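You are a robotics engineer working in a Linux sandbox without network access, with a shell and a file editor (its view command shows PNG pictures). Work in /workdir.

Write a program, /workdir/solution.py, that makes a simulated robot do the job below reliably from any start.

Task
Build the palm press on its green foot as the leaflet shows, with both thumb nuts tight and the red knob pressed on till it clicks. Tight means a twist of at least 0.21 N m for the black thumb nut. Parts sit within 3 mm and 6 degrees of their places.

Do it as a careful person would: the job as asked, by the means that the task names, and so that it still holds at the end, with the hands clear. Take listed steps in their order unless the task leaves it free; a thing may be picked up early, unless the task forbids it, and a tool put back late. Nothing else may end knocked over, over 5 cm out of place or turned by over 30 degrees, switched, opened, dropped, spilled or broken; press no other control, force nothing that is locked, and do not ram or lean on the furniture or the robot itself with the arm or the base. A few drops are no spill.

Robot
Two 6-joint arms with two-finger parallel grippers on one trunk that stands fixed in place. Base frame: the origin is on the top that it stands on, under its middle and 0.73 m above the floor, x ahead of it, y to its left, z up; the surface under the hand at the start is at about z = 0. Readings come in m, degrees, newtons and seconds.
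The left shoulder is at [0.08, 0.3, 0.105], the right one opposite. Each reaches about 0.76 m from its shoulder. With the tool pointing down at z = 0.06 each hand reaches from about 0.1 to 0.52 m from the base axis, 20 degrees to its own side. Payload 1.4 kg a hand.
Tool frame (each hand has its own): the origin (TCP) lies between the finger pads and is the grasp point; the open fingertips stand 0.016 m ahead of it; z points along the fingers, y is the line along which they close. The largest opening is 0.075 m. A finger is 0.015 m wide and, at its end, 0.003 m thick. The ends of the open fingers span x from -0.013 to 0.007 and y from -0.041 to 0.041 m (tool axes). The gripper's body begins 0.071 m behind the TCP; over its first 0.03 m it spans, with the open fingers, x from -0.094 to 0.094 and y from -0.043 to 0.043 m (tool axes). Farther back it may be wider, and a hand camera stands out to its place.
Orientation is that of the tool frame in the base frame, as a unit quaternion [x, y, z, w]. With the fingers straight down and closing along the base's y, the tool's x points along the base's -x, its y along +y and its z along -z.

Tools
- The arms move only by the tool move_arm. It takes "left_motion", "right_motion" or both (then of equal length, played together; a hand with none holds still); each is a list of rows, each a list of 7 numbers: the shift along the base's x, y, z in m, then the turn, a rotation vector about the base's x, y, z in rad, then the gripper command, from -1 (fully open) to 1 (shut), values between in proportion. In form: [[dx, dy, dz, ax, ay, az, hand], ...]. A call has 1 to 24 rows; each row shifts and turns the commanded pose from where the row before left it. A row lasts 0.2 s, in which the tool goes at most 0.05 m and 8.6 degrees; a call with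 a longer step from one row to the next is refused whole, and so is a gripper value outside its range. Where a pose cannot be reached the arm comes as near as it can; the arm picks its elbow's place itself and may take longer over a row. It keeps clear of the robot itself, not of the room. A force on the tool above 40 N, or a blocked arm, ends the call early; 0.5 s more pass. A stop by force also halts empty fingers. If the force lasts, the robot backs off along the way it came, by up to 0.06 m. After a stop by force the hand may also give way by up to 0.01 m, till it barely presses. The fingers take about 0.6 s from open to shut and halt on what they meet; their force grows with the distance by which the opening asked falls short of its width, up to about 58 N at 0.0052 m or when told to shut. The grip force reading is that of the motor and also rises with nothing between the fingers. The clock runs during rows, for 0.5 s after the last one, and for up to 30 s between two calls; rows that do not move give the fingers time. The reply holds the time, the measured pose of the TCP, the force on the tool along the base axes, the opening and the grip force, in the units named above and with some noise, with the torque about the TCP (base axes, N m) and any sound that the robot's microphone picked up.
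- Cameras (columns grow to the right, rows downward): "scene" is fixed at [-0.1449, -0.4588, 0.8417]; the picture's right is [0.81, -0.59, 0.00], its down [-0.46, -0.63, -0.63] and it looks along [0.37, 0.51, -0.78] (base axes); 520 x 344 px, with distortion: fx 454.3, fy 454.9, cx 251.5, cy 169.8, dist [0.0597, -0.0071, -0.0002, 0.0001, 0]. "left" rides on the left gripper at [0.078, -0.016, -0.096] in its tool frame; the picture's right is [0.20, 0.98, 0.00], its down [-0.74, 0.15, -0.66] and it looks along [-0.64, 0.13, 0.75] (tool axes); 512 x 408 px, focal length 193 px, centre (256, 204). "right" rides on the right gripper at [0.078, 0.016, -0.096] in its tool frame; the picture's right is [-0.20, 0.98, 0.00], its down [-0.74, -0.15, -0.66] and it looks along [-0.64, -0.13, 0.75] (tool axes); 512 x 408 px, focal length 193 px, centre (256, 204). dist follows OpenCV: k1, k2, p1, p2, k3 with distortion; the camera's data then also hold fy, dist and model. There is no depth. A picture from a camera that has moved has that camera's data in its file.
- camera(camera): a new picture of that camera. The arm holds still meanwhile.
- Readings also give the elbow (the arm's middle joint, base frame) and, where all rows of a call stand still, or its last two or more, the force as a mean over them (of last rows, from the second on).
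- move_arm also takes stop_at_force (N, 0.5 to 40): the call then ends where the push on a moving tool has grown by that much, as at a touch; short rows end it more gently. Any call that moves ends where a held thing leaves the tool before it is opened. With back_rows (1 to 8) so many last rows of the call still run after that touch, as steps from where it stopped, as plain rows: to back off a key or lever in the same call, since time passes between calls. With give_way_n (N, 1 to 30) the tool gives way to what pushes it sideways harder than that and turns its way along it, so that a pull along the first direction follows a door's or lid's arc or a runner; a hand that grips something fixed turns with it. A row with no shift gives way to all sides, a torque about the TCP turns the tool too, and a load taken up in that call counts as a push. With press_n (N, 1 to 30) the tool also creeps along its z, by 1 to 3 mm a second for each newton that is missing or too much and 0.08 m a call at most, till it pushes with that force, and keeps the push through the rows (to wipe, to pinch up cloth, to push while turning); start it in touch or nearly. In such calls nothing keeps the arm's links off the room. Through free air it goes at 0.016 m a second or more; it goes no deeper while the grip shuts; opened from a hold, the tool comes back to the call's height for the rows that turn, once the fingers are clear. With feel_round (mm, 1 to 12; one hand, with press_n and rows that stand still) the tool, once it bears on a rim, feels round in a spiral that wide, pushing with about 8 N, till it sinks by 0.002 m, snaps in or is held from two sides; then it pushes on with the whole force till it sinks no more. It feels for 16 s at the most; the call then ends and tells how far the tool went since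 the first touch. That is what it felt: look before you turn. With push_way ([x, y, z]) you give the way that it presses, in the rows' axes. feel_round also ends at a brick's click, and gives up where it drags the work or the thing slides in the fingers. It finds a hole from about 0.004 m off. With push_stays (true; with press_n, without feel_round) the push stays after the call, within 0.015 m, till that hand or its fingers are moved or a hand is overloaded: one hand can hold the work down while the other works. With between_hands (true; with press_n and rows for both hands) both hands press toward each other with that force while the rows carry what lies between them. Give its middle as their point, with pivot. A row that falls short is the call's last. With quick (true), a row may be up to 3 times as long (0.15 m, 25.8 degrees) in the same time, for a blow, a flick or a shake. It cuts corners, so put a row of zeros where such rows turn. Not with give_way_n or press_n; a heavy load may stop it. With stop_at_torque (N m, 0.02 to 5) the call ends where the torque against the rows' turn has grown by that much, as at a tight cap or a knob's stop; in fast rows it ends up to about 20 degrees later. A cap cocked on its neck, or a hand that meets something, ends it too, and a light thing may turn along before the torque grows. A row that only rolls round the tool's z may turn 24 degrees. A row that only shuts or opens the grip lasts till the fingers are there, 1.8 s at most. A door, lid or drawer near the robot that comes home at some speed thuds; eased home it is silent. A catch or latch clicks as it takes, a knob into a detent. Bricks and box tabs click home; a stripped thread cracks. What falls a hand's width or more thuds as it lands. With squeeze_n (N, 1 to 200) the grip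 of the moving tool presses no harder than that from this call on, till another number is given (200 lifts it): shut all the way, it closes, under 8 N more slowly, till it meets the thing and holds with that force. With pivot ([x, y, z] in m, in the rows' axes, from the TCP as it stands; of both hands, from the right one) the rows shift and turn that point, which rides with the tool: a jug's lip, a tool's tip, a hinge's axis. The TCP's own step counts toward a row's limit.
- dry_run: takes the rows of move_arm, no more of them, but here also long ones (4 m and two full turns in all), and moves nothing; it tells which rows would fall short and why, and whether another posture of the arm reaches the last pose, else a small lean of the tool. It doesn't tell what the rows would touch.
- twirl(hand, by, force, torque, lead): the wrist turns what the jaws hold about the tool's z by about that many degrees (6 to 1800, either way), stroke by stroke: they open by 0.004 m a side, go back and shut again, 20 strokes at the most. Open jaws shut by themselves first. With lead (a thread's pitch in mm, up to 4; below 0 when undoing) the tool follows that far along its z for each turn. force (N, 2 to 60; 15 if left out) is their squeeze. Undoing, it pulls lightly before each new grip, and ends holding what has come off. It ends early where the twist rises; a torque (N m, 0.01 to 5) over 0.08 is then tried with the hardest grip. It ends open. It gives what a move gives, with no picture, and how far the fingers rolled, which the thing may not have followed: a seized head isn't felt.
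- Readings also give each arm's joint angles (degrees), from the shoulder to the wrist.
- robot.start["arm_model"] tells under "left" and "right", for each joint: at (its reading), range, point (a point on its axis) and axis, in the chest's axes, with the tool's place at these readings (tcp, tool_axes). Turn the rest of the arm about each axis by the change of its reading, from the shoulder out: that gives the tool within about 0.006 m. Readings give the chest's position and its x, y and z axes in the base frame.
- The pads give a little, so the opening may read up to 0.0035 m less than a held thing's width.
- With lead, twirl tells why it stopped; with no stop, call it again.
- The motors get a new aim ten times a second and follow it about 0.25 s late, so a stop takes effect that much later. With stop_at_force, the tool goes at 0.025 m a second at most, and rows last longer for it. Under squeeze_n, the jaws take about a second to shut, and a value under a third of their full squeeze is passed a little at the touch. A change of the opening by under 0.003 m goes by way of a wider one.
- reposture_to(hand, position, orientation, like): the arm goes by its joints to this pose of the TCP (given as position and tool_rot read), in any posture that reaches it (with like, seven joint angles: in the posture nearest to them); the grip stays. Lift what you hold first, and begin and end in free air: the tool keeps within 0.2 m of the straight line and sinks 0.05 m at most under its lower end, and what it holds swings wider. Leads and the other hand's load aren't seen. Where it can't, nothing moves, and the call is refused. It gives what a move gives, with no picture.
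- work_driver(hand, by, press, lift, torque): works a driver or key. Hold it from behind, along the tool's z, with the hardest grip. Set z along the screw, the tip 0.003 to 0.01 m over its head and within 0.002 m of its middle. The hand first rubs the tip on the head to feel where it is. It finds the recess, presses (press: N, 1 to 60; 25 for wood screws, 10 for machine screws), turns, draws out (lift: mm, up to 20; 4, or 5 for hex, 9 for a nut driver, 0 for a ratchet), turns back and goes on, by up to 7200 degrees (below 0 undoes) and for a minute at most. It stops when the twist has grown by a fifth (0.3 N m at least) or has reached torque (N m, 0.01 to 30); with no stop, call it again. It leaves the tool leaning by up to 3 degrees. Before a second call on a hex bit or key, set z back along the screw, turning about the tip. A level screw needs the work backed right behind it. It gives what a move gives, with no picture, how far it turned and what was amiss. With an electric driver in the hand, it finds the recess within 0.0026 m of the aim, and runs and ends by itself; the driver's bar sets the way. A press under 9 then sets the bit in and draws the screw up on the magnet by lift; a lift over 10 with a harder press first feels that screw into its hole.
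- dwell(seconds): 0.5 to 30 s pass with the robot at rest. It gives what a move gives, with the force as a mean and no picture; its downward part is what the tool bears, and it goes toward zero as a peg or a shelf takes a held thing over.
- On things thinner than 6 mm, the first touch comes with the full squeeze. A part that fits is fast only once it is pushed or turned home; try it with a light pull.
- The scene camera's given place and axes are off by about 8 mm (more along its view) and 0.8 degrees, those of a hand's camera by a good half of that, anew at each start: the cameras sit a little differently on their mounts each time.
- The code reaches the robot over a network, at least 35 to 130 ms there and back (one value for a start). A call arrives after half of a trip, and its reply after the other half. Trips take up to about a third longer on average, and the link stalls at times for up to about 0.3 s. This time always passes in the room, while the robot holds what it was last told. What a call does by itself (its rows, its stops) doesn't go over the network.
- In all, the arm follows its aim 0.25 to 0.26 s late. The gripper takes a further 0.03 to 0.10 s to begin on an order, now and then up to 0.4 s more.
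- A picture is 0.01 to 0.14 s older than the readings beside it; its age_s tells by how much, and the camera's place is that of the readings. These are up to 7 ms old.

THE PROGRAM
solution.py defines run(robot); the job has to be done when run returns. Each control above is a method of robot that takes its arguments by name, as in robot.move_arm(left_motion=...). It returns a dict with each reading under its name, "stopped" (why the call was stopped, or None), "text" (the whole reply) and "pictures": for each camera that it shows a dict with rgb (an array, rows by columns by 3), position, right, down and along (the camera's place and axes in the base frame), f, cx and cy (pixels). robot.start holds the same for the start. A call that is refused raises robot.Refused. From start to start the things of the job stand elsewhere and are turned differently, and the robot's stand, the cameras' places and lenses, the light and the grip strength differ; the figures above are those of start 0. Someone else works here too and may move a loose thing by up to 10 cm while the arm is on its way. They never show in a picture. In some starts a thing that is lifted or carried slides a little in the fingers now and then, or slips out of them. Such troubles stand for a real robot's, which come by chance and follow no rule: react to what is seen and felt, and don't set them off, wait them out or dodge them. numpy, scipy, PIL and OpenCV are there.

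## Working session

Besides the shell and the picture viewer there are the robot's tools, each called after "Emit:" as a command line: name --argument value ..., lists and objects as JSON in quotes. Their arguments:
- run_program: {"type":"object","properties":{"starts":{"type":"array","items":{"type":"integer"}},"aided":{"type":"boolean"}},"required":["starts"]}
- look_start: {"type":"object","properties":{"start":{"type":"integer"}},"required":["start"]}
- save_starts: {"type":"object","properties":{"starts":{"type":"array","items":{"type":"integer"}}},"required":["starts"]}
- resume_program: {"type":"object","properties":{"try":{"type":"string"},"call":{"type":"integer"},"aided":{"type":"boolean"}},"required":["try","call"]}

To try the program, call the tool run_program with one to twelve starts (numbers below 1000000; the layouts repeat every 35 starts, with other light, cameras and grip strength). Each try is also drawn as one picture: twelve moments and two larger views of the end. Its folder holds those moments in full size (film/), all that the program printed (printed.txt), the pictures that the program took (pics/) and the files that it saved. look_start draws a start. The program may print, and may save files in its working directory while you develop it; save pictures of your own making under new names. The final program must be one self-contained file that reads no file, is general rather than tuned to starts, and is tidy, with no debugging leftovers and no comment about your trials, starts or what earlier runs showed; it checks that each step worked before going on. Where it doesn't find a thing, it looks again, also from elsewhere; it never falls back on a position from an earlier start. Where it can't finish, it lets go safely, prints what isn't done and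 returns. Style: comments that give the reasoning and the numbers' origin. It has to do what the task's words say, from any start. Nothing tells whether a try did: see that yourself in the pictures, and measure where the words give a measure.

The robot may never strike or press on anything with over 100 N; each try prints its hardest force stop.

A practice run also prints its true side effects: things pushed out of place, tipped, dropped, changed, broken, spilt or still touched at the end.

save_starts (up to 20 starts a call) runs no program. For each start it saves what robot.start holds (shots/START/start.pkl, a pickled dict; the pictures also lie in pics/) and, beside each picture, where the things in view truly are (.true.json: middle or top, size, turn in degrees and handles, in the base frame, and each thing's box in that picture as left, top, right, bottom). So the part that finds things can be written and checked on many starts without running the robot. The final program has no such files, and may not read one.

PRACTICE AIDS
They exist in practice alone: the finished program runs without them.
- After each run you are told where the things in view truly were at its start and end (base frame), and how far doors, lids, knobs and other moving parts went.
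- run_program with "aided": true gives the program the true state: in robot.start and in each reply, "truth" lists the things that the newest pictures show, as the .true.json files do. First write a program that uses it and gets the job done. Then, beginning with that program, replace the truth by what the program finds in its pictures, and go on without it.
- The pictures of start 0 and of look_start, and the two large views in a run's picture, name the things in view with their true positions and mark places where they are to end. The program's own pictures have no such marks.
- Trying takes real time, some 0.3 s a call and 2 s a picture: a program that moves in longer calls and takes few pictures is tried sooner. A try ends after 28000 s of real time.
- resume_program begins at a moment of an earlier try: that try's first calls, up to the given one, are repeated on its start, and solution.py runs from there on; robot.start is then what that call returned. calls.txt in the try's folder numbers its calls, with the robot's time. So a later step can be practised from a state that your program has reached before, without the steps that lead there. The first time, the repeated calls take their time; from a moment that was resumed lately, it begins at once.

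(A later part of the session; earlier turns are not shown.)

```bash
cd /workdir; cat src/e_*.py src/f_*.py
```

```text
# ---------------------------------------------------------------- calibration

def measure_bench_colour(arm, views):
    """Most of what lies just before the robot is bare bench, so the median is its colour."""
    plan, colours = Plan((0.1, -0.4), (0.4, 0.4), 5 * MM), []
    for view in views:
        pixels = plan.pixels(view, 0)
        colours.append(sample(view.rgb, pixels)[sample(view.clear, pixels) > 0])
    arm.bench_colour = np.median(np.vstack(colours), axis=0).astype(np.float32)


def fit_fingers(arm, views):
    """Find the camera on its mount from the outline of the open fingers.

    The fingers are dark and keep still while the background changes, so a bright
    percentile over the views shows them against a plain ground.
    """
    view = views[0]
    image = np.percentile([each.rgb for each in views], 75, axis=0).astype(np.float32)
    image = cv2.GaussianBlur(image, (0, 0), 0.6)
    grey = image.mean(2).astype(np.uint8)
    dark = grey < cv2.threshold(grey, 0, 1, cv2.THRESH_OTSU)[0]
    edges = np.vstack([line_points(*(MM * np.array([start, end]) + (0, view.opening / 2, 0))
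                                   * (1, side, 1), count)
                       for start, end, count in FINGER_OUTLINE for side in (-1, 1)])
    fits = []
    for nearer in (-8 * MM, 0, 8 * MM):
        start = arm.given_mount @ pose(nearer * UP)
        mask = view.outline_mask(hand_pieces(view.opening), start)
        shift = best_shift(dark - 0.5, mask, 45)
        # The middle of a finger is about 0.1 m from the lens.
        start = start @ pose([*(-shift * 0.1 / view.focus), 0])
        fits.append(fit_camera(view, image, (edges[:, :3], edges[:, 3:]), start, ERROR_SPREADS[1],
                               (16, 12, 9, 6, 4, 3, 2, 2)))
    mount, information, support = max(fits, key=lambda fit: fit[2].mean())
    note('fingers', arm.name, support.mean(), step_between(arm.given_mount, mount) / ([MM] * 3 + [DEG] * 3))  #DBG
    arm.finger_fit = mount, information
    arm.errors[1] = step_between(arm.given_mount, mount)


def spot_foot(views):
    """The foot, to within the uncalibrated arms' 3 cm: the one green plate of its size."""
    plan, best, found = Plan((0.0, -0.65), (0.55, 0.65), 4 * MM), 0.55, None
    plate, (x, y) = SHAPES["foot"][0], plan.offsets(0.125)
    for view in views:
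        green = sample(view.colour("green") * view.clear, plan.pixels(view, plate.high))
        for heading in DEG * np.arange(0, 180, 10):
            cos, sin = np.cos(heading), np.sin(heading)
            beyond = np.maximum(abs(x * cos + y * sin) - plate.half_x,
                                abs(y * cos - x * sin) - plate.half_y)
            scores = (mean_under(green, beyond < 0)
                      - mean_under(green, (beyond > 10 * MM) & (beyond < 25 * MM)))
            scores[plan.places[..., 0] > 0.42] = 0  # farther out stands the leaflet's drawing
            if scores.max() > best:
                best, place = scores.max(), plan.places.reshape(-1, 2)[scores.argmax()]
                found = Thing("foot", pose([*place, 0], turn(heading * UP)))
    note('foot', best, found and found.frame[:2])  #DBG
    return found


def match_foot_roughly(view, foot):
    """Measure a camera's pose that may be 40 pixels off, by the foot's green outline."""
    green = view.colour("green")
    plate = Thing("foot", foot.frame)
    plate.solids = plate.solids[:1]
    outline = [plate.edges(view.eye)[0]]
    view.foot_fit = None
    if view.shows(outline[0]).mean() < 0.4:
        return
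    shift = best_shift((green - 0.5) * view.clear, view.outline_mask(outline), 50)
    middle = view.project(foot.place) - view.centre
    expected, seen = np.r_[middle, view.focus], np.r_[middle + shift, view.focus]
    view.frame = view.frame @ pose(axes=turn(np.cross(seen / norm(seen),
                                                      expected / norm(expected))))
    points, tangents = visible_edges(view, plate)
    inside = cv2.erode(view.outline_mask(outline), np.ones((5, 5), np.uint8))
    if len(points):
        rim = sample(inside, view.project(points)[None], cv2.INTER_NEAREST)[0] == 0
        camera, information, support = fit_camera(
            view, 100 * green, (points[rim], tangents[rim]), view.frame,
            [15 * MM] * 3 + [5 * DEG] * 3, (16, 12, 9, 6, 6))
        if support.sum() > 30:  # shadows shift the whole outline, so it counts for a tenth
            view.foot_fit = camera, information / 10


def match_foot(view, foot, others=()):
    """Measure the camera's pose against the foot's edges; keep it if enough of them match."""
    camera, information, support = fit_camera(
        view, view.smooth(), visible_edges(view, foot, others), view.frame,
        [5 * MM] * 3 + [2 * DEG] * 3, (4, 3, 3, 2, 2, 2))
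    good = support.sum() > max(40, 0.3 * len(support))
    view.foot_fit = (camera, information) if good else None


def whitener(information, floor):
    """Turns a pose's error into standard deviations, allowing for a floor of other errors."""
    spread = np.linalg.inv(information + np.eye(6)) + np.diag(np.square(floor))
    return np.linalg.cholesky(np.linalg.inv(spread)).T


def fit_errors(arm, views):
    """Fit the arm's errors to its views of the foot and of its own fingers.

    Returns how many views agree with the result.
    """
    views = [view for view in views if view.foot_fit]
    # The error model leaves about 0.3 mm and 0.08 degrees unexplained.
    scales = [whitener(view.foot_fit[1], [0.3 * MM] * 3 + [0.08 * DEG] * 3) for view in views]
    finger_scale = whitener(arm.finger_fit[1], [0.2 * MM] * 3 + [0.1 * DEG] * 3)

    def misses(scores):
        errors = USUAL_ERRORS + ERROR_SPREADS * scores.reshape(5, 6)
        mount = arm.mount(errors)
        return np.array([finger_scale @ step_between(arm.finger_fit[0], mount)] + [
            scale @ step_between(view.foot_fit[0], arm.tool_at(view.posture, errors) @ mount)
            for view, scale in zip(views, scales)])

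    scores = ((arm.errors - USUAL_ERRORS) / ERROR_SPREADS).ravel()
    for _ in range(3):
        miss = misses(scores)
        slopes = np.array([(misses(scores + 0.01 * unit) - miss).ravel() / 0.01
                           for unit in np.eye(30)]).T
        weights = np.ones(len(miss))
        for _ in range(8):  # reweighting drops a view that has locked onto the wrong edges
            weighted = slopes.T * np.repeat(weights, 6)
            change = -np.linalg.solve(weighted @ slopes + np.eye(30),
                                      weighted @ miss.ravel() + scores)
            left = np.square(miss + (slopes @ change).reshape(-1, 6)).sum(1)
            weights = 1 / (1 + (left / max(15, 2 * np.median(left))) ** 2)
        scores = scores + change
    arm.errors = USUAL_ERRORS + ERROR_SPREADS * scores.reshape(5, 6)
    note('errors', arm.name, left.round(0), 'prior', (scores ** 2).sum())  #DBG
    return int((left[1:] < 25).sum())


def centre_room(arms, foot):
    """Shift and turn the room's frame so that the two bases lie where they should, on average."""
    left, right = (carry(arm.stand(arm.errors), arm.base) for arm in arms)
    axes = turn(np.arctan2(*(left - right)[:2]) * UP)
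    change = pose((arms[0].base + arms[1].base - axes @ (left + right)) * (0.5, 0.5, 0), axes)
    foot.frame = change @ foot.frame
    for arm in arms:
        base = pose(arm.base)
        arm.errors[2] = step_between(base, change @ arm.stand(arm.errors) @ base)


def calibrate(arms, views, foot):
    """Calibrate both arms; returns for each how many of its views bear the result out."""
    own = {arm: [view for view in views if view.arm is arm] for arm in arms}
    for arm in arms:
        fit_fingers(arm, own[arm])
    for match in [match_foot_roughly] * 2 + [match_foot] * 3:
        centre_room(arms, foot)
        for view in views:
            view.follow_calibration()
            match(view, foot)
        agreeing = [fit_errors(arm, own[arm]) for arm in arms]
    for view in views:
        view.follow_calibration()
    return agreeing


def viewpoints(arm, target, count, allowed, avoid=(), lowest=0.175):
    """Joint angles, as unlike as can be, from which the camera has the target in full view."""
    bearing = np.arctan2(*(target - arm.base)[1::-1])
    options = []
    for roll, tilt, lean, height, column in itertools.product(
            DEG * np.arange(-90, 91, 30), DEG * np.array([5, 15, 25, 40]),
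            DEG * np.array([-20, 0, 20]), (lowest, lowest + 0.05), (-0.45, 0, 0.45)):
        axes = hand_axes(bearing, tilt, lean) @ turn(roll * UP)
        camera = pose(height * UP, axes) @ arm.given_mount
        # The fingers fill the picture from just above its middle down; aim above them.
        ray = camera[:3, :3] @ [column, -0.6, 1]
        if ray[2] > -0.6 * norm(ray):
            continue
        spot = camera[:3, 3] + ray * (target[2] - camera[2, 3]) / ray[2]
        tool = pose(target - spot + height * UP, axes)
        joints = arm.joints_for(tool)
        if spare_angle(joints) > DEG and allowed(arm, joints):
            options.append(joints)
    chosen = list(avoid) or options[:1]
    while options and len(chosen) < len(avoid) + count:
        # Roll spans three times the range of the other joints, so it is scaled down.
        gaps = norm((np.array(options)[:, None] - chosen) * (1, 1, 1, 1, 1, 0.4)).min(1)
        chosen.append(options.pop(int(gaps.argmax())))
    return sorted(chosen[len(avoid):], key=lambda joints: joints[5])


# ---------------------------------------------------------------- finding things

# Each part's colour, the tilts about its x axis at which it can come to rest, and for each
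# of them the height in mm of what then shows from above.
LOOKS = {"bridge": ("green", {0: 16}), "die": ("brass", {0: 20, 90: 13, 180: 20}),
         "knob": ("red", {0: 23, 59.5: 18, 180: 14}), "nut": ("black", {0: 15, 90: 15, 180: 10}),
         "sleeve": ("steel", {0: 75, 90: 11}), "ram": ("steel", {0: 89, 84.3: 10}),
         "spring": ("steel", {0: 29, 90: 12})}


def mosaics(views, plan, heights, in_the_way=()):
    """The views' tones laid onto level planes and averaged, steep and near views first.

    Only what truly lies in a plane comes out sharp in it. Tall pieces in the way are left out.
    """
    sums = np.zeros((len(heights), *plan.places.shape[:2], 4), np.float32)
    for view in views:
        rows, columns = np.indices(view.clear.shape)
        rays = np.dstack([columns - view.centre[0], rows - view.centre[1], view.focus + 0 * rows])
        steep = np.maximum(-rays @ view.frame[2, :3] / norm(rays), 0)
        clear = view.clear > view.outline_mask(in_the_way)
        weight = (clear * steep ** 4 / view.eye[2] ** 2).astype(np.float32)
        weighted = cv2.merge([tone * weight for tone in view.tones()] + [weight])
        lens = np.array([[view.focus, 0, view.centre[0]], [0, view.focus, view.centre[1]], UP])
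        for total, height in zip(sums, heights):
            cells = [[0, plan.cell, plan.least[0]], [plan.cell, 0, plan.least[1]], height * UP, UP]
            total += cv2.warpPerspective(weighted, lens @ inverse(view.frame)[:3] @ cells,
                                         total.shape[1::-1],
                                         flags=cv2.INTER_LINEAR | cv2.WARP_INVERSE_MAP)
    return np.moveaxis(sums[..., :3] / (sums[..., 3:] + 1e-3), -1, 1)


def footprint(thing, cell):
    """A thing near the origin as it is seen from high above: white on black, rows along x."""
    half = int(norm(carry(thing.frame, thing.hull)[:, :2]).max() / cell) + 4
    image = np.zeros((2 * half + 1,) * 2, np.uint8)
    for points in thing.pieces():
        sixteenths = np.rint(16 * (points[:, 1::-1] / cell + half)).astype(np.int32)
        cv2.fillConvexPoly(image, cv2.convexHull(sixteenths), 255, shift=4)
    if thing.kind in ("sleeve", "nut") and thing.looks_round:  # the bore is their clearest mark
        image[np.hypot(*(np.indices(image.shape) - half)) * cell < thing.solids[0].bore] = 0
    return image


def sightings(thing, tones, plan, free):
    """The likeliest poses, by outline and colour, of a thing that is given resting at the origin."""
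    field = edge_field(np.dstack(tones) * (70, 140, 210), False)  # hues vary less than brightness
    colour = COLOURS[LOOKS[thing.kind][0]](*tones)
    headings, scores = DEG * np.arange(0, 360, 360 if thing.looks_round else 6), []
    for heading in headings:
        inside = footprint(Thing(thing.kind, spun(pose(), heading) @ thing.frame), plan.cell)
        outline = edge_field(inside[..., None], False)
        along = sum(cv2.filter2D(field[..., i], -1, outline[..., i]) for i in (0, 1))
        scores.append(along / norm(outline).sum() * mean_under(colour, inside) * free)
    scores = np.array(scores)
    for _ in range(10):
        heading, *cell = np.unravel_index(scores.argmax(), scores.shape)
        place = plan.places[tuple(cell)]
        yield scores.max(), spun(pose([*place, 0]), headings[heading]) @ thing.frame
        scores[(np.cos(headings - headings[heading]) > 0.9)[:, None, None]
               & (norm(plan.places - place) < 15 * MM)] = 0


def leaflet_fronts(shares, plan):
    """For each column of the plan, the x at which the bench gives way to a leaflet."""
    paper = mean_under(shares, np.ones((3, 3))) > 0.5
    paper[plan.places[..., 0] < 0.35] = False  # nearer, what is pale is robot or kit
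    paper[-1] = True
    # The median passes over steel parts, which are as pale as paper but narrow.
    fronts = plan.places[paper.argmax(0), 0, 0]
    fronts = median_filter(fronts, int(0.15 / plan.cell), mode="nearest")
    return minimum_filter1d(fronts, int(0.03 / plan.cell))


def best_views(thing, views, others):
    """The five nearest views that show most of a thing."""
    def shows_most(view):
        shown = view.shows(visible_edges(view, thing, others)[0])
        return shown.sum() > 0.5 * len(visible_edges(view, thing)[0])

    return sorted(filter(shows_most, views), key=lambda view: norm(view.eye - thing.place))[:5]


class Bench:
    """The foot, the parts, and all else that the hands have to keep clear of."""

    def __init__(self, views, foot):
        self.foot = foot
        self.parts = [Thing(kind) for kind in (*LOOKS, "sleeve", "nut")]
        self.fixed = [Thing("robot", pose())]
        self.plan = plan = Plan((-0.06, -0.9), (0.66, 0.7), 2 * MM)
        paper, wood = (COLOURS[name](*mosaics(views, plan, [0])[0]) for name in ("paper", "wood"))
        self.fronts = leaflet_fronts(paper, plan)
        walled = paper[abs(plan.places[:, 0, 0] - 0.25) < 0.1].mean(0) > 0.4
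        self.wall = plan.places[0, walled & (plan.places[0, :, 1] < -0.42), 1].max(initial=-0.9)
        # Wooden holders: their holes are closed, then all that is as narrow as a part is dropped.
        wood = (wood > 0.5).astype(np.uint8)
        for change, size in ((cv2.MORPH_CLOSE, 22 * MM), (cv2.MORPH_OPEN, 45 * MM)):
            wood = cv2.morphologyEx(wood, change, np.ones((int(size / plan.cell) | 1,) * 2))
        self.to_holders = plan.cell * np.minimum(cv2.distanceTransform(1 - wood, cv2.DIST_L2, 5), 1000)

    def things(self, *but):
        return [thing for thing in (self.foot, *self.parts)
                if thing.frame is not None and thing not in but]

    def loose(self):
        return [part for part in self.parts if part.frame is not None and not part.fitted]

    def missing(self):
        return [part for part in self.parts if part.frame is None]

    def distance(self, points, *but):
        """How far points are from everything but the named things; beyond 5 cm only roughly."""
        cells = np.rint((points[:, :2] - self.plan.least) / self.plan.cell).astype(int)
        rows, columns = np.clip(cells, 0, np.array(self.plan.places.shape[:2]) - 1).T
        x, y, z = points.T
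        gaps = [0.89 * (self.fronts[columns] - x) + 0.45 * z,  # a leaflet leans back by 27 degrees
                y - self.wall - 55 * MM,  # the joints' motors stand out sideways
                np.hypot(self.to_holders[rows, columns], np.maximum(z - 38 * MM, 0)),
                2 * z,  # the bench's height is known best, so half the gap to it will do
                *(thing.distance(points) for thing in self.fixed)]
        gaps = np.min(gaps, axis=0)
        for thing in self.things(*but):
            near = norm(points - thing.place) < thing.reach + 0.05
            if near.any():
                gaps[near] = np.minimum(gaps[near], thing.distance(points[near]))
        return gaps

    def free_cells(self, plan, height, *but):
        points = np.insert(plan.places.reshape(-1, 2), 2, height, axis=1)
        return (self.distance(points, *but) > 3 * MM).reshape(plan.places.shape[:2]).astype(np.uint8)

    def stopovers(self, part, arms, tilts):
        """Poses for a part on the most open spots that are handy for the arms."""
        plan = Plan((-0.05, -0.7), (0.6, 0.7), 5 * MM)
        low, high = (plan.cell * cv2.distanceTransform(self.free_cells(plan, height, part),
                                                       cv2.DIST_L2, 5) for height in (0.005, 0.07))
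        scores = np.minimum(low, 0.06) + np.minimum(high, 0.12)  # the hand is wider at the top
        scores[low < norm(part.hull[:, :2]).max() + 12 * MM] = -np.inf
        x, y = plan.places[..., 0], plan.places[..., 1] - self.foot.place[1]
        scores[(x < 0.1) | (y > 0.22) | (y < -0.32)] = -np.inf  # keep to the kit's own area
        # An arm is freest from 0.22 to 0.38 m off its base.
        strains = [np.maximum(abs(norm(plan.places - arm.base[:2]) - 0.3) - 0.08, 0) for arm in arms]
        frames = []
        for strain in strains + [np.mean(strains, axis=0)]:
            handy = scores - 0.4 * strain
            if np.isfinite(handy.max()):
                spot = plan.places.reshape(-1, 2)[handy.argmax()]
                scores[norm(plan.places - spot) < 0.04] = -np.inf
                frames += [part.resting([*spot, 0], turn(heading * DEG * UP) @ turn([0, tilt * DEG, 0]))
                           for heading in range(0, 360, 15) for tilt in tilts]
        return frames

    def likely_places(self, views, fallen):
        """Sightings of the missing kinds. They stand on the bench, or have fallen and may then
        lie in any way, also on the foot.
        """
        plan = Plan((-0.03, self.foot.place[1] - 0.5), (0.6, self.foot.place[1] + 0.4), 2 * MM)
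        floors = {0: self.free_cells(plan, 5 * MM)}
        if fallen:
            floors[18 * MM] = self.free_cells(plan, 27 * MM) & (
                self.free_cells(plan, 5 * MM, self.foot) > floors[0])
        guesses, heights = [], []
        for kind, floor in itertools.product(sorted({part.kind for part in self.missing()}), floors):
            for tilt in LOOKS[kind][1] if fallen else [0]:
                thing = Thing(kind)
                thing.frame = thing.resting(floor * UP, turn([tilt * DEG, 0, 0]))
                guesses.append((thing, floors[floor]))
                heights.append(floor + LOOKS[kind][1][tilt] * MM)
        tall = [points for thing in self.things() for points in thing.pieces()
                if points[:, 2].max() > 0.05]
        return [(score, Thing(guess.kind, frame))
                for (guess, free), tones in zip(guesses, mosaics(views, plan, heights, tall))
                for score, frame in sightings(guess, tones, plan, free) if score > 0.1]

    def find_missing(self, views, fallen):
        """Give each missing part the best pose that the views bear out, or else a hint."""
        hinted = [(0.4, Thing(part.kind, frame)) for part in self.missing() for frame in part.hints]
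        known, checked = self.things(), []
        for score, thing in hinted + self.likely_places(views, fallen):
            thing.frame, met = locate_resting(thing, best_views(thing, views, known), 7 * MM, known)
            checked.append((score * met, met, thing))
        for score, met, thing in sorted(checked, key=lambda each: -each[0]):
            part = next((part for part in self.missing() if part.kind == thing.kind), None)
            if part and all(norm((other.middle - thing.middle)[:2]) > 18 * MM
                            for other in self.loose()):
                note('sighted', part.kind, thing.middle, thing.frame[2, 2], met, score / (met + 1e-9)) if met > thing.least_met and score > 0.062 or not part.hints else None  #DBG
                # Outline, colour and edges together give chance likenesses 0.055 at most.
                if met > thing.least_met and score > 0.062:
                    part.frame = thing.frame
                part.hints = part.hints or [thing.frame]
```

```bash
cd /workdir; cat src/g_*.py src/h_*.py
```

```text
# ---------------------------------------------------------------- moving about

def reachable_near(arm, tool):
    """Joints for the tool's place; where the wrist or the reach run out, it swings outward."""
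    across = np.cross(tool[:3, 3] - arm.base, UP)
    for swing in DEG * np.arange(0, 60, 2):
        joints = arm.joints_for(pose(tool[:3, 3],
                                     turn(across / norm(across) * swing) @ tool[:3, :3]))
        if joints[3] <= HIGHEST[3] and joints[2] >= 28 * DEG:
            break
    return np.clip(joints, LOWEST, HIGHEST)


def straight(arm, start, end, spacing=0.02, swing=7 * DEG):
    """Joint angles along a straight line between two poses."""
    change = step_between(start, end)
    count = int(max(norm(change[:3]) / spacing, norm(change[3:]) / swing)) + 1
    return [reachable_near(arm, blend(start, end, (i + 1) / count)) for i in range(count)]


def route(arm, start, end, height):
    """Joint angles that lead up to a height, round the arm's base, and down to the end.

    The hand turns about the vertical, so that what it carries stays upright, and it turns
    the way round that the roll joint allows.
    """
    tops = [raised(tool, max(0, height - tool[2, 3])) for tool in (start, end)]
    offsets = np.array([top[:3, 3] - arm.base for top in tops])
    polar = np.c_[norm(offsets[:, :2]), np.arctan2(offsets[:, 1], offsets[:, 0]), offsets[:, 2]]
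    by_joints = (reachable_near(arm, tops[1]) - reachable_near(arm, tops[0]))[[0, 5]].sum()
    spin = np.arctan2(end[1, 1], end[0, 1]) - np.arctan2(start[1, 1], start[0, 1])
    spin += 2 * np.pi * np.round((by_joints - spin) / (2 * np.pi))
    rest = turn_of(start[:3, :3].T @ turn(-spin * UP) @ end[:3, :3])
    count = int(max(norm(offsets[1] - offsets[0]) / 0.035,
                    np.hypot(spin, norm(rest)) / (7 * DEG))) + 1
    path = straight(arm, start, tops[0], 0.035)
    for share in np.arange(1, count + 1) / count:
        out, bearing, up = polar[0] + share * (polar[1] - polar[0])
        path.append(reachable_near(arm, pose(
            arm.base + (out * np.cos(bearing), out * np.sin(bearing), up),
            turn(share * spin * UP) @ start[:3, :3] @ turn(share * rest))))
    return path + straight(arm, tops[1], end)


def point_slopes(arm, point):
    """How a point of the tool frame shifts with each joint's turn."""
    tool, points, ways = chain(arm.base, arm.joints + arm.errors[0])
    return np.cross(ways, carry(tool, point) - points).T


def drive(arm, path, rest=0, learn=False, push=0.0):
    """Take the joints along a path, each aim lying ahead by what its friction holds back.

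    Two rows of rest let the lag die away. In free air, what is then still missing can be
    learnt for the next move. A push adds the strain that presses the pads down that hard.
    """
    passed = turned_at = arm.joints
    sides, aims = np.zeros(6), []
    strain = -push * point_slopes(arm, PAD)[2] / STIFFNESS
    for joints in path + path[-1:] * rest:
        moving = abs(joints - passed) > 0.04 * DEG
        new_sides = np.where(moving, np.sign(joints - passed), sides)
        turned_at = np.where(new_sides != sides, passed, turned_at)
        passed, sides = np.where(moving, joints, passed), new_sides
        aims.append(joints + arm.lead(joints, sides) + strain)
    arm.target = path[-1]
    arm.send(arm.rows_through(aims))
    if learn:  # joints move in jerks of about 0.3 degrees, so shorter moves tell nothing
        missing = np.clip(arm.target - arm.joints, -0.5 * DEG, 0.5 * DEG)
        missing *= abs(passed - turned_at) > 0.35 * DEG
        arm.trims += 0.3 * missing * [sides > 0, sides < 0]


def glide(arm, tool, speed=0.05, **options):
    """Go straight to a pose, at a speed in m/s."""
    drive(arm, straight(arm, arm.tool_for(arm.joints), tool, 0.2 * speed, 3 * DEG), **options)


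def home_in(arm, point, place, within):
    """Nudge a point of the tool frame to a place; its height counts least.

    Each joint that moves adds its own jerk, so as few as possible do: the wrist's two light
    ones (with a level hand, the elbow for its pitch), and the shoulder only for the height.
    """
    weights = np.array([1, 1, 0.3])
    for count in range(12):
        miss = place - carry(arm.tool, point)
        if norm(miss * weights) < within + 0.06 * MM * count:
            note('homed', count, miss / MM)  #DBG
            return
        if count > 2 and norm(miss) > 6 * MM:
            break
        slopes, change = point_slopes(arm, point), np.zeros(6)
        used = [1, 3 if abs(slopes[2, 3]) < 0.75 * norm(slopes[:, 3]) else 2, 4]
        if abs(np.linalg.solve(slopes[:, used], miss)[0] * slopes[2, 1]) < MM:
            used = used[1:]
        change[used] = np.linalg.pinv(weights[:, None] * slopes[:, used]) @ (weights * miss)
        change = np.clip(change, -2 * DEG, 2 * DEG) * (abs(change) > 0.07 * DEG)
        drive(arm, [arm.joints + change], rest=2, learn=True)
        note('  nudge', miss / MM, change / DEG, (arm.target - arm.joints) / DEG)  #DBG
    note('not homed', miss / MM, arm.trims / DEG)  #DBG
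    if norm(place - carry(arm.tool, point)) > 3.5 * MM:
        raise Failed(f"the {arm.name} hand does not get where it is sent")


def set_opening(arm, opening, rows=3, **options):
    arm.grip = float(np.clip(1 - 2 * opening / WIDEST, -1, 1))
    arm.send([arm.aim] * rows, **options)


def link_gap(bench, arm, joints, *but):
    """How near the wrist and the forearm, some 35 mm in radius, come to anything."""
    elbow, pitch, swing = carry(arm.stand(arm.errors), chain(arm.base, joints + arm.errors[0])[1][2:5])
    points = np.vstack([np.linspace(elbow, pitch, 12), np.linspace(pitch, swing, 4)])
    return bench.distance(points, *but).min() - 35 * MM


def clearance(bench, arm, joints):
    """How near the arm, its hand and its load would come to anything at these joint angles."""
    points = hand_surface(round(arm.opening, 2))
    if arm.held:
        points = np.vstack([points, carry(arm.in_hand, arm.held.hull)])
    return min(bench.distance(carry(arm.tool_for(joints), points), arm.held).min(),
               link_gap(bench, arm, joints, arm.held))


def at_middle(arm, tool, height):
    """The tool's pose swung round the arm's base to the open space between mast and leaflet."""
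    bearing = -30 * DEG * arm.side
    swing = bearing - np.arctan2(*(tool[:3, 3] - arm.base)[1::-1])
    place = arm.base * (1, 1, 0) + turn(bearing * UP) @ [0.23, 0, height]
    return pose(place, turn(swing * UP) @ tool[:3, :3])


def safety(bench, arm, path):
    """The share of the wanted clearance that a path keeps: 20 mm, or less near a tight end."""
    gaps = np.array([clearance(bench, arm, joints) for joints in path])
    places = np.array([chain(arm.base, joints)[0][:2, 3] for joints in path])
    wanted = np.minimum(0.02, np.minimum(*(gaps[end] - MM + 0.2 * norm(places - places[end])
                                           for end in (0, -1))))
    return 1 - (np.maximum(wanted - gaps, 0) / np.maximum(wanted, 4 * MM)).max()


def guard_allows(arm, tool):
    """Whether the robot lets the arm come down into a pose; it is barred if not."""
    middle = at_middle(arm, tool, 0.2)
    if arm.can_follow(route(arm, arm.goal, middle, 0.2) + route(arm, middle, tool, 0.2)):
        return True
    arm.barred += 2 * [arm.joints_for(tool)]
    note('guard refuses', tool[:3, 3])  #DBG
    return False


def find_way(bench, arm, end):
    """A path over everything to a pose: direct if that is clear, else higher or by the middle."""
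    start = arm.goal
    if norm((end - start)[:2, 3]) < 10 * MM and norm(turn_of(inverse(start) @ end)) < 15 * DEG:
        return straight(arm, start, end, 0.01)
    lowest = carry(start @ arm.in_hand, arm.held.hull)[:, 2].min() if arm.held else np.inf
    hanging = max(start[2, 3] - lowest, 16 * MM)
    low = hanging + 0.025 + max(thing.top for thing in bench.things(arm.held))
    best = 0.3, None
    for height, detour in itertools.product((low, low + 0.05, low + 0.1), (False, True)):
        stops = [start, end]
        if detour:
            stops[1:1] = [at_middle(arm, tool, height) for tool in (start, end)]
        path = [joints for pair in zip(stops, stops[1:]) for joints in route(arm, *pair, height)]
        share = safety(bench, arm, [arm.target] + path)
        if share > best[0] and arm.can_follow(path):
            best = share, path
            if share > 0.8:
                break
    note('travel', arm.name, end[:3, 3], 'safety', best[0], len(best[1] or []), height, detour)  #DBG
    return best[1]


def travel(bench, arm, end, **options):
    way = find_way(bench, arm, end)
    if way is None:
        raise Failed(f"the {arm.name} arm has no clear way")
    drive(arm, way, **options)


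# ---------------------------------------------------------------- choosing a grasp

Handling = collections.namedtuple("Handling", "width heights home entry approach")
Hold = collections.namedtuple("Hold", "in_hand width")
Grasp = collections.namedtuple("Grasp", "merit part arm hold lift put")

# For each part in mm: its width where it is gripped; heights on it for the pads, best first;
# and the heights of its underside where it belongs, where it meets its seat on the way down,
# and where it is clear of all that stands round the seat.
HANDLING = {kind: Handling(*(MM * np.array(size) for size in sizes)) for kind, sizes in {
    "die": (26, [23, 12, 4], 10, 18, 25),
    "sleeve": (22, [50, 66], 18, 123, 130),
    "bridge": (36, [14, 18], 93, 123, 130),
    "nut": (30, [15, 18, 11, 1], 116.5, 123, 130),
    "spring": (23, [19, 29], 109, 117, 124),
    "ram": (28, [86], 57, 117, 146),
    "knob": (42, [21, 26, 17], 147, 158, 165)}.items()}
BRIDGE_HOLDS = MM * np.array([0, -25, 25, -50, 50])  # along its length
SPARE, RELEASE = 14 * MM, 8 * MM  # the opening beyond a part's width, to take it and to let go
# At about 15 degrees the pads lie under the wrist, which then bears a push best.
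BEST_TILT = 15 * DEG
# Tilts at which a part may be let go on the bench, best first. Squat ones right themselves.
STOPOVER_TILTS = {"die": [[0], [-15, 15], [-90, 90, -78, 78, -102, 102]],
                  "nut": [[0], [-15, 15], [-90, 90, -82, 82, -98, 98]],
                  "knob": [[0], [-10, 10], [-60, 60, -75, 75]], "spring": [[0], [-10, 10]]}
STROKE_STEP = 7.5 * DEG  # what one row turns a nut by


def holding(spot, tilt):
    """A part's pose in the tool frame. The hand tilts about the line between the pads."""
    axes = hand_axes(0, tilt)
    return inverse(pose(spot - axes @ PAD, axes))


def possible_holds(part, squared):
    """Ways to hold a part, each with a liking from 0 to 1, best first."""
    fallen = 0 if part.upright else np.arccos(np.clip(part.frame[2, 2], -1, 1))
    tilts = {way * fallen + tilt * DEG for way in (-1, 1)
             for tilt in range(-40, 61, 10 if part.upright else 4)}
    sizes = HANDLING[part.kind]
    holds = [((1 - 0.12 * rank - 6 * abs(along)) * (0.3 + 0.7 * np.exp(-abs(tilt - BEST_TILT) / 3)),
              Hold(holding([along, 0, height], tilt), sizes.width))
             for rank, height in enumerate(sizes.heights) for tilt in sorted(tilts)
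             for along in (BRIDGE_HOLDS if part.kind == "bridge" else [0])]
    if part.kind == "bridge" and not squared:  # its round bushing can be taken from any side
        holds += [(0.6, Hold(spun(holding(28 * MM * UP, tilt * DEG), heading * DEG), 18 * MM))
                  for tilt in (0, 10, -10) for heading in range(30, 151, 20)]
    return sorted(holds, key=lambda each: -each[0])


def look_alikes(part, frame):
    """The poses of a part that cannot be told from this one."""
    frames = [spun(frame, angle * DEG) for angle in range(0, 360, 10)]
    if abs(frame[2, 2]) < 0.9:  # of a lying part's turns, only those keep the fingers level
        frames = [spun(frame, np.arctan2(frame[2, 1], frame[2, 0]) + half) for half in (0, np.pi)]
        if part.kind in ("sleeve", "spring"):
            frames += [each @ pose(part.height * UP, turn([np.pi, 0, 0])) for each in frames]
    return frames[::18] if part.kind == "bridge" else frames


@functools.lru_cache(maxsize=None)
def hand_round(width, spare):
    """Points on the hand, open round a part and shut on it, and their distance from the pads."""
    shut = hand_surface(width)
    points = np.vstack([hand_surface(width + spare),
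                        shut[(shut[:, 2] < -15 * MM) & (shut[:, 2] > -58 * MM)]])
    return points, norm(points - PAD)


def hand_room(bench, part, tool, width, spare):
    """The room for the hand at a part: 0 is none, 1 is ample.

    Errors of angle count the more, the farther a point of the hand is from the pads.
    """
    hand, far = hand_round(width, spare)
    gaps = bench.distance(carry(tool, hand), part)
    return ((gaps - 0.5 * MM - 0.02 * far) / (2.5 * MM + 0.09 * far)).min()


def best_pose(bench, arm, part, frames, hold, rise, spare, least):
    """Of some poses, the best to hold a part in, and up to a height above it.

    Returns (merit, pose). A merit of 1 means ample room for hand and joints; what does not
    beat the least one is passed over.
    """
    hand, options = hand_round(hold.width, spare)[0], []
    for frame in frames:
        tool = frame @ inverse(hold.in_hand)
        if (hand @ tool[2, :3]).min() + tool[2, 3] < 0:
            continue
        low, high = arm.joints_for(tool), arm.joints_for(raised(tool, rise))
        reach = min(spare_angle(low), spare_angle(high)) / (6 * DEG) + 0.2
        ease = 1 - 0.03 * abs(low[5]) - 0.1 * abs(low[4])
        failures = sum(abs(low - joints).max() < 12 * DEG for joints in arm.barred)
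        options.append((min(reach, ease) * 0.3 ** failures, frame, tool, low))
    best = 0, None
    for bound, frame, tool, low in sorted(options, key=lambda option: -option[0]):
        if bound <= max(best[0], least):
            break
        room = hand_room(bench, part, tool, hold.width, spare)
        if room > 0:
            room = min(room, link_gap(bench, arm, low, part) / 0.02)
        merit = bound * min(1, np.tanh(1.5 * room) / 0.9)
        if merit > max(best[0], least):
            best = merit, frame
    return best


def choose_grasp(bench, arms, part, goals, rise, squared=False):
    """The grasp that best serves both to lift a part and to lower it into one of some poses."""
    best = Grasp(0, part, None, None, None, None)
    for (liking, hold), arm in itertools.product(possible_holds(part, squared), arms):
        if liking <= best.merit:
            break
        up, lift = best_pose(bench, arm, part, look_alikes(part, part.frame), hold, 0.03,
                             SPARE, best.merit / liking)
        if up:
            down, put = best_pose(bench, arm, part, goals, hold, rise, RELEASE,
                                  best.merit / liking / up)
            if down:
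                best = Grasp(liking * up * down, part, arm, hold, lift, put)
    return best


def grasp_for_seat(bench, arms, part, seat):
    sizes = HANDLING[part.kind]
    return choose_grasp(bench, arms, part, look_alikes(part, seat), sizes.approach - sizes.home,
                        squared=True)


def grasp_for_stopover(bench, arms, part):
    """A grasp to stand a part on open bench; one that is upside down first goes on its side."""
    for tilts in STOPOVER_TILTS.get(part.kind, [[0]]):
        grasp = choose_grasp(bench, arms, part, bench.stopovers(part, arms, tilts), 0.03)
        if grasp.merit or part.upright:
            break
    return grasp


def next_grasp(bench, arms, parts, seat):
    """What to move next to get one of the parts onto its seat, and whether it goes right there.

    If no grasp serves well at both ends, the part or one in its way is first set down elsewhere.
    """
    def direct():
        return max((grasp_for_seat(bench, arms, part, seat) for part in parts),
                   key=lambda grasp: grasp.merit)

    best = first = direct()
    value = first.merit
    for part in sorted(bench.loose(), key=lambda part: norm(part.place - first.part.place)):
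        if value > 0.25:
            break
        grasp, frame = grasp_for_stopover(bench, arms, part), part.frame
        share = 0.2 if part.kind == "ram" else 0.5  # a detour is a risk, the more with the tall ram
        if share * grasp.merit > value:
            part.frame = grasp.put
            worth = share * min(grasp.merit, direct().merit)
            part.frame = frame
            if worth > value:
                best, value = grasp, worth
    if value == 0:
        raise Hopeless(f"no hand can get at the {parts[0].kind}")
    return best, best is first


def press_would_hide(bench, arms, part):
    """Whether a part that is at hand now would be hard to get at beside the finished press."""
    def ease():
        return choose_grasp(bench, arms, part, look_alikes(part, part.frame), 0.03).merit

    bench.fixed.append(Thing("press", bench.foot.frame))
    later = ease()
    bench.fixed.pop()
    return later < 0.15 and ease() > max(3 * later, 0.08)


def choose_stroke(bench, arms, nut, sinking):
    """The arm and the tool's poses for the longest clockwise stroke about a nut's axis."""
    best, sizes = (0, None, []), HANDLING["nut"]
    for arm, tilt in itertools.product(arms, DEG * np.arange(0, 31, 5)):
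        def possible(tool, arm=arm):
            joints = arm.joints_for(tool)
            return (spare_angle(joints) > 0 and link_gap(bench, arm, joints) > 0.015
                    and hand_room(bench, nut, raised(tool, -sinking), sizes.width, SPARE) > 0.25)

        bearing = np.arctan2(*(nut.place - arm.base)[1::-1])
        on_nut = inverse(holding(sizes.heights[0] * UP, tilt))
        tools = [spun(pose(nut.place), bearing - count * STROKE_STEP) @ on_nut
                 for count in range(-18, 19)]
        for good, stroke in itertools.groupby(tools, possible):
            stroke = list(stroke)
            merit = good * len(stroke) * (1 - tilt)  # an upright hand has more pad on the nut
            if merit > best[0]:
                best = merit, arm, stroke
    return best[1:]
```

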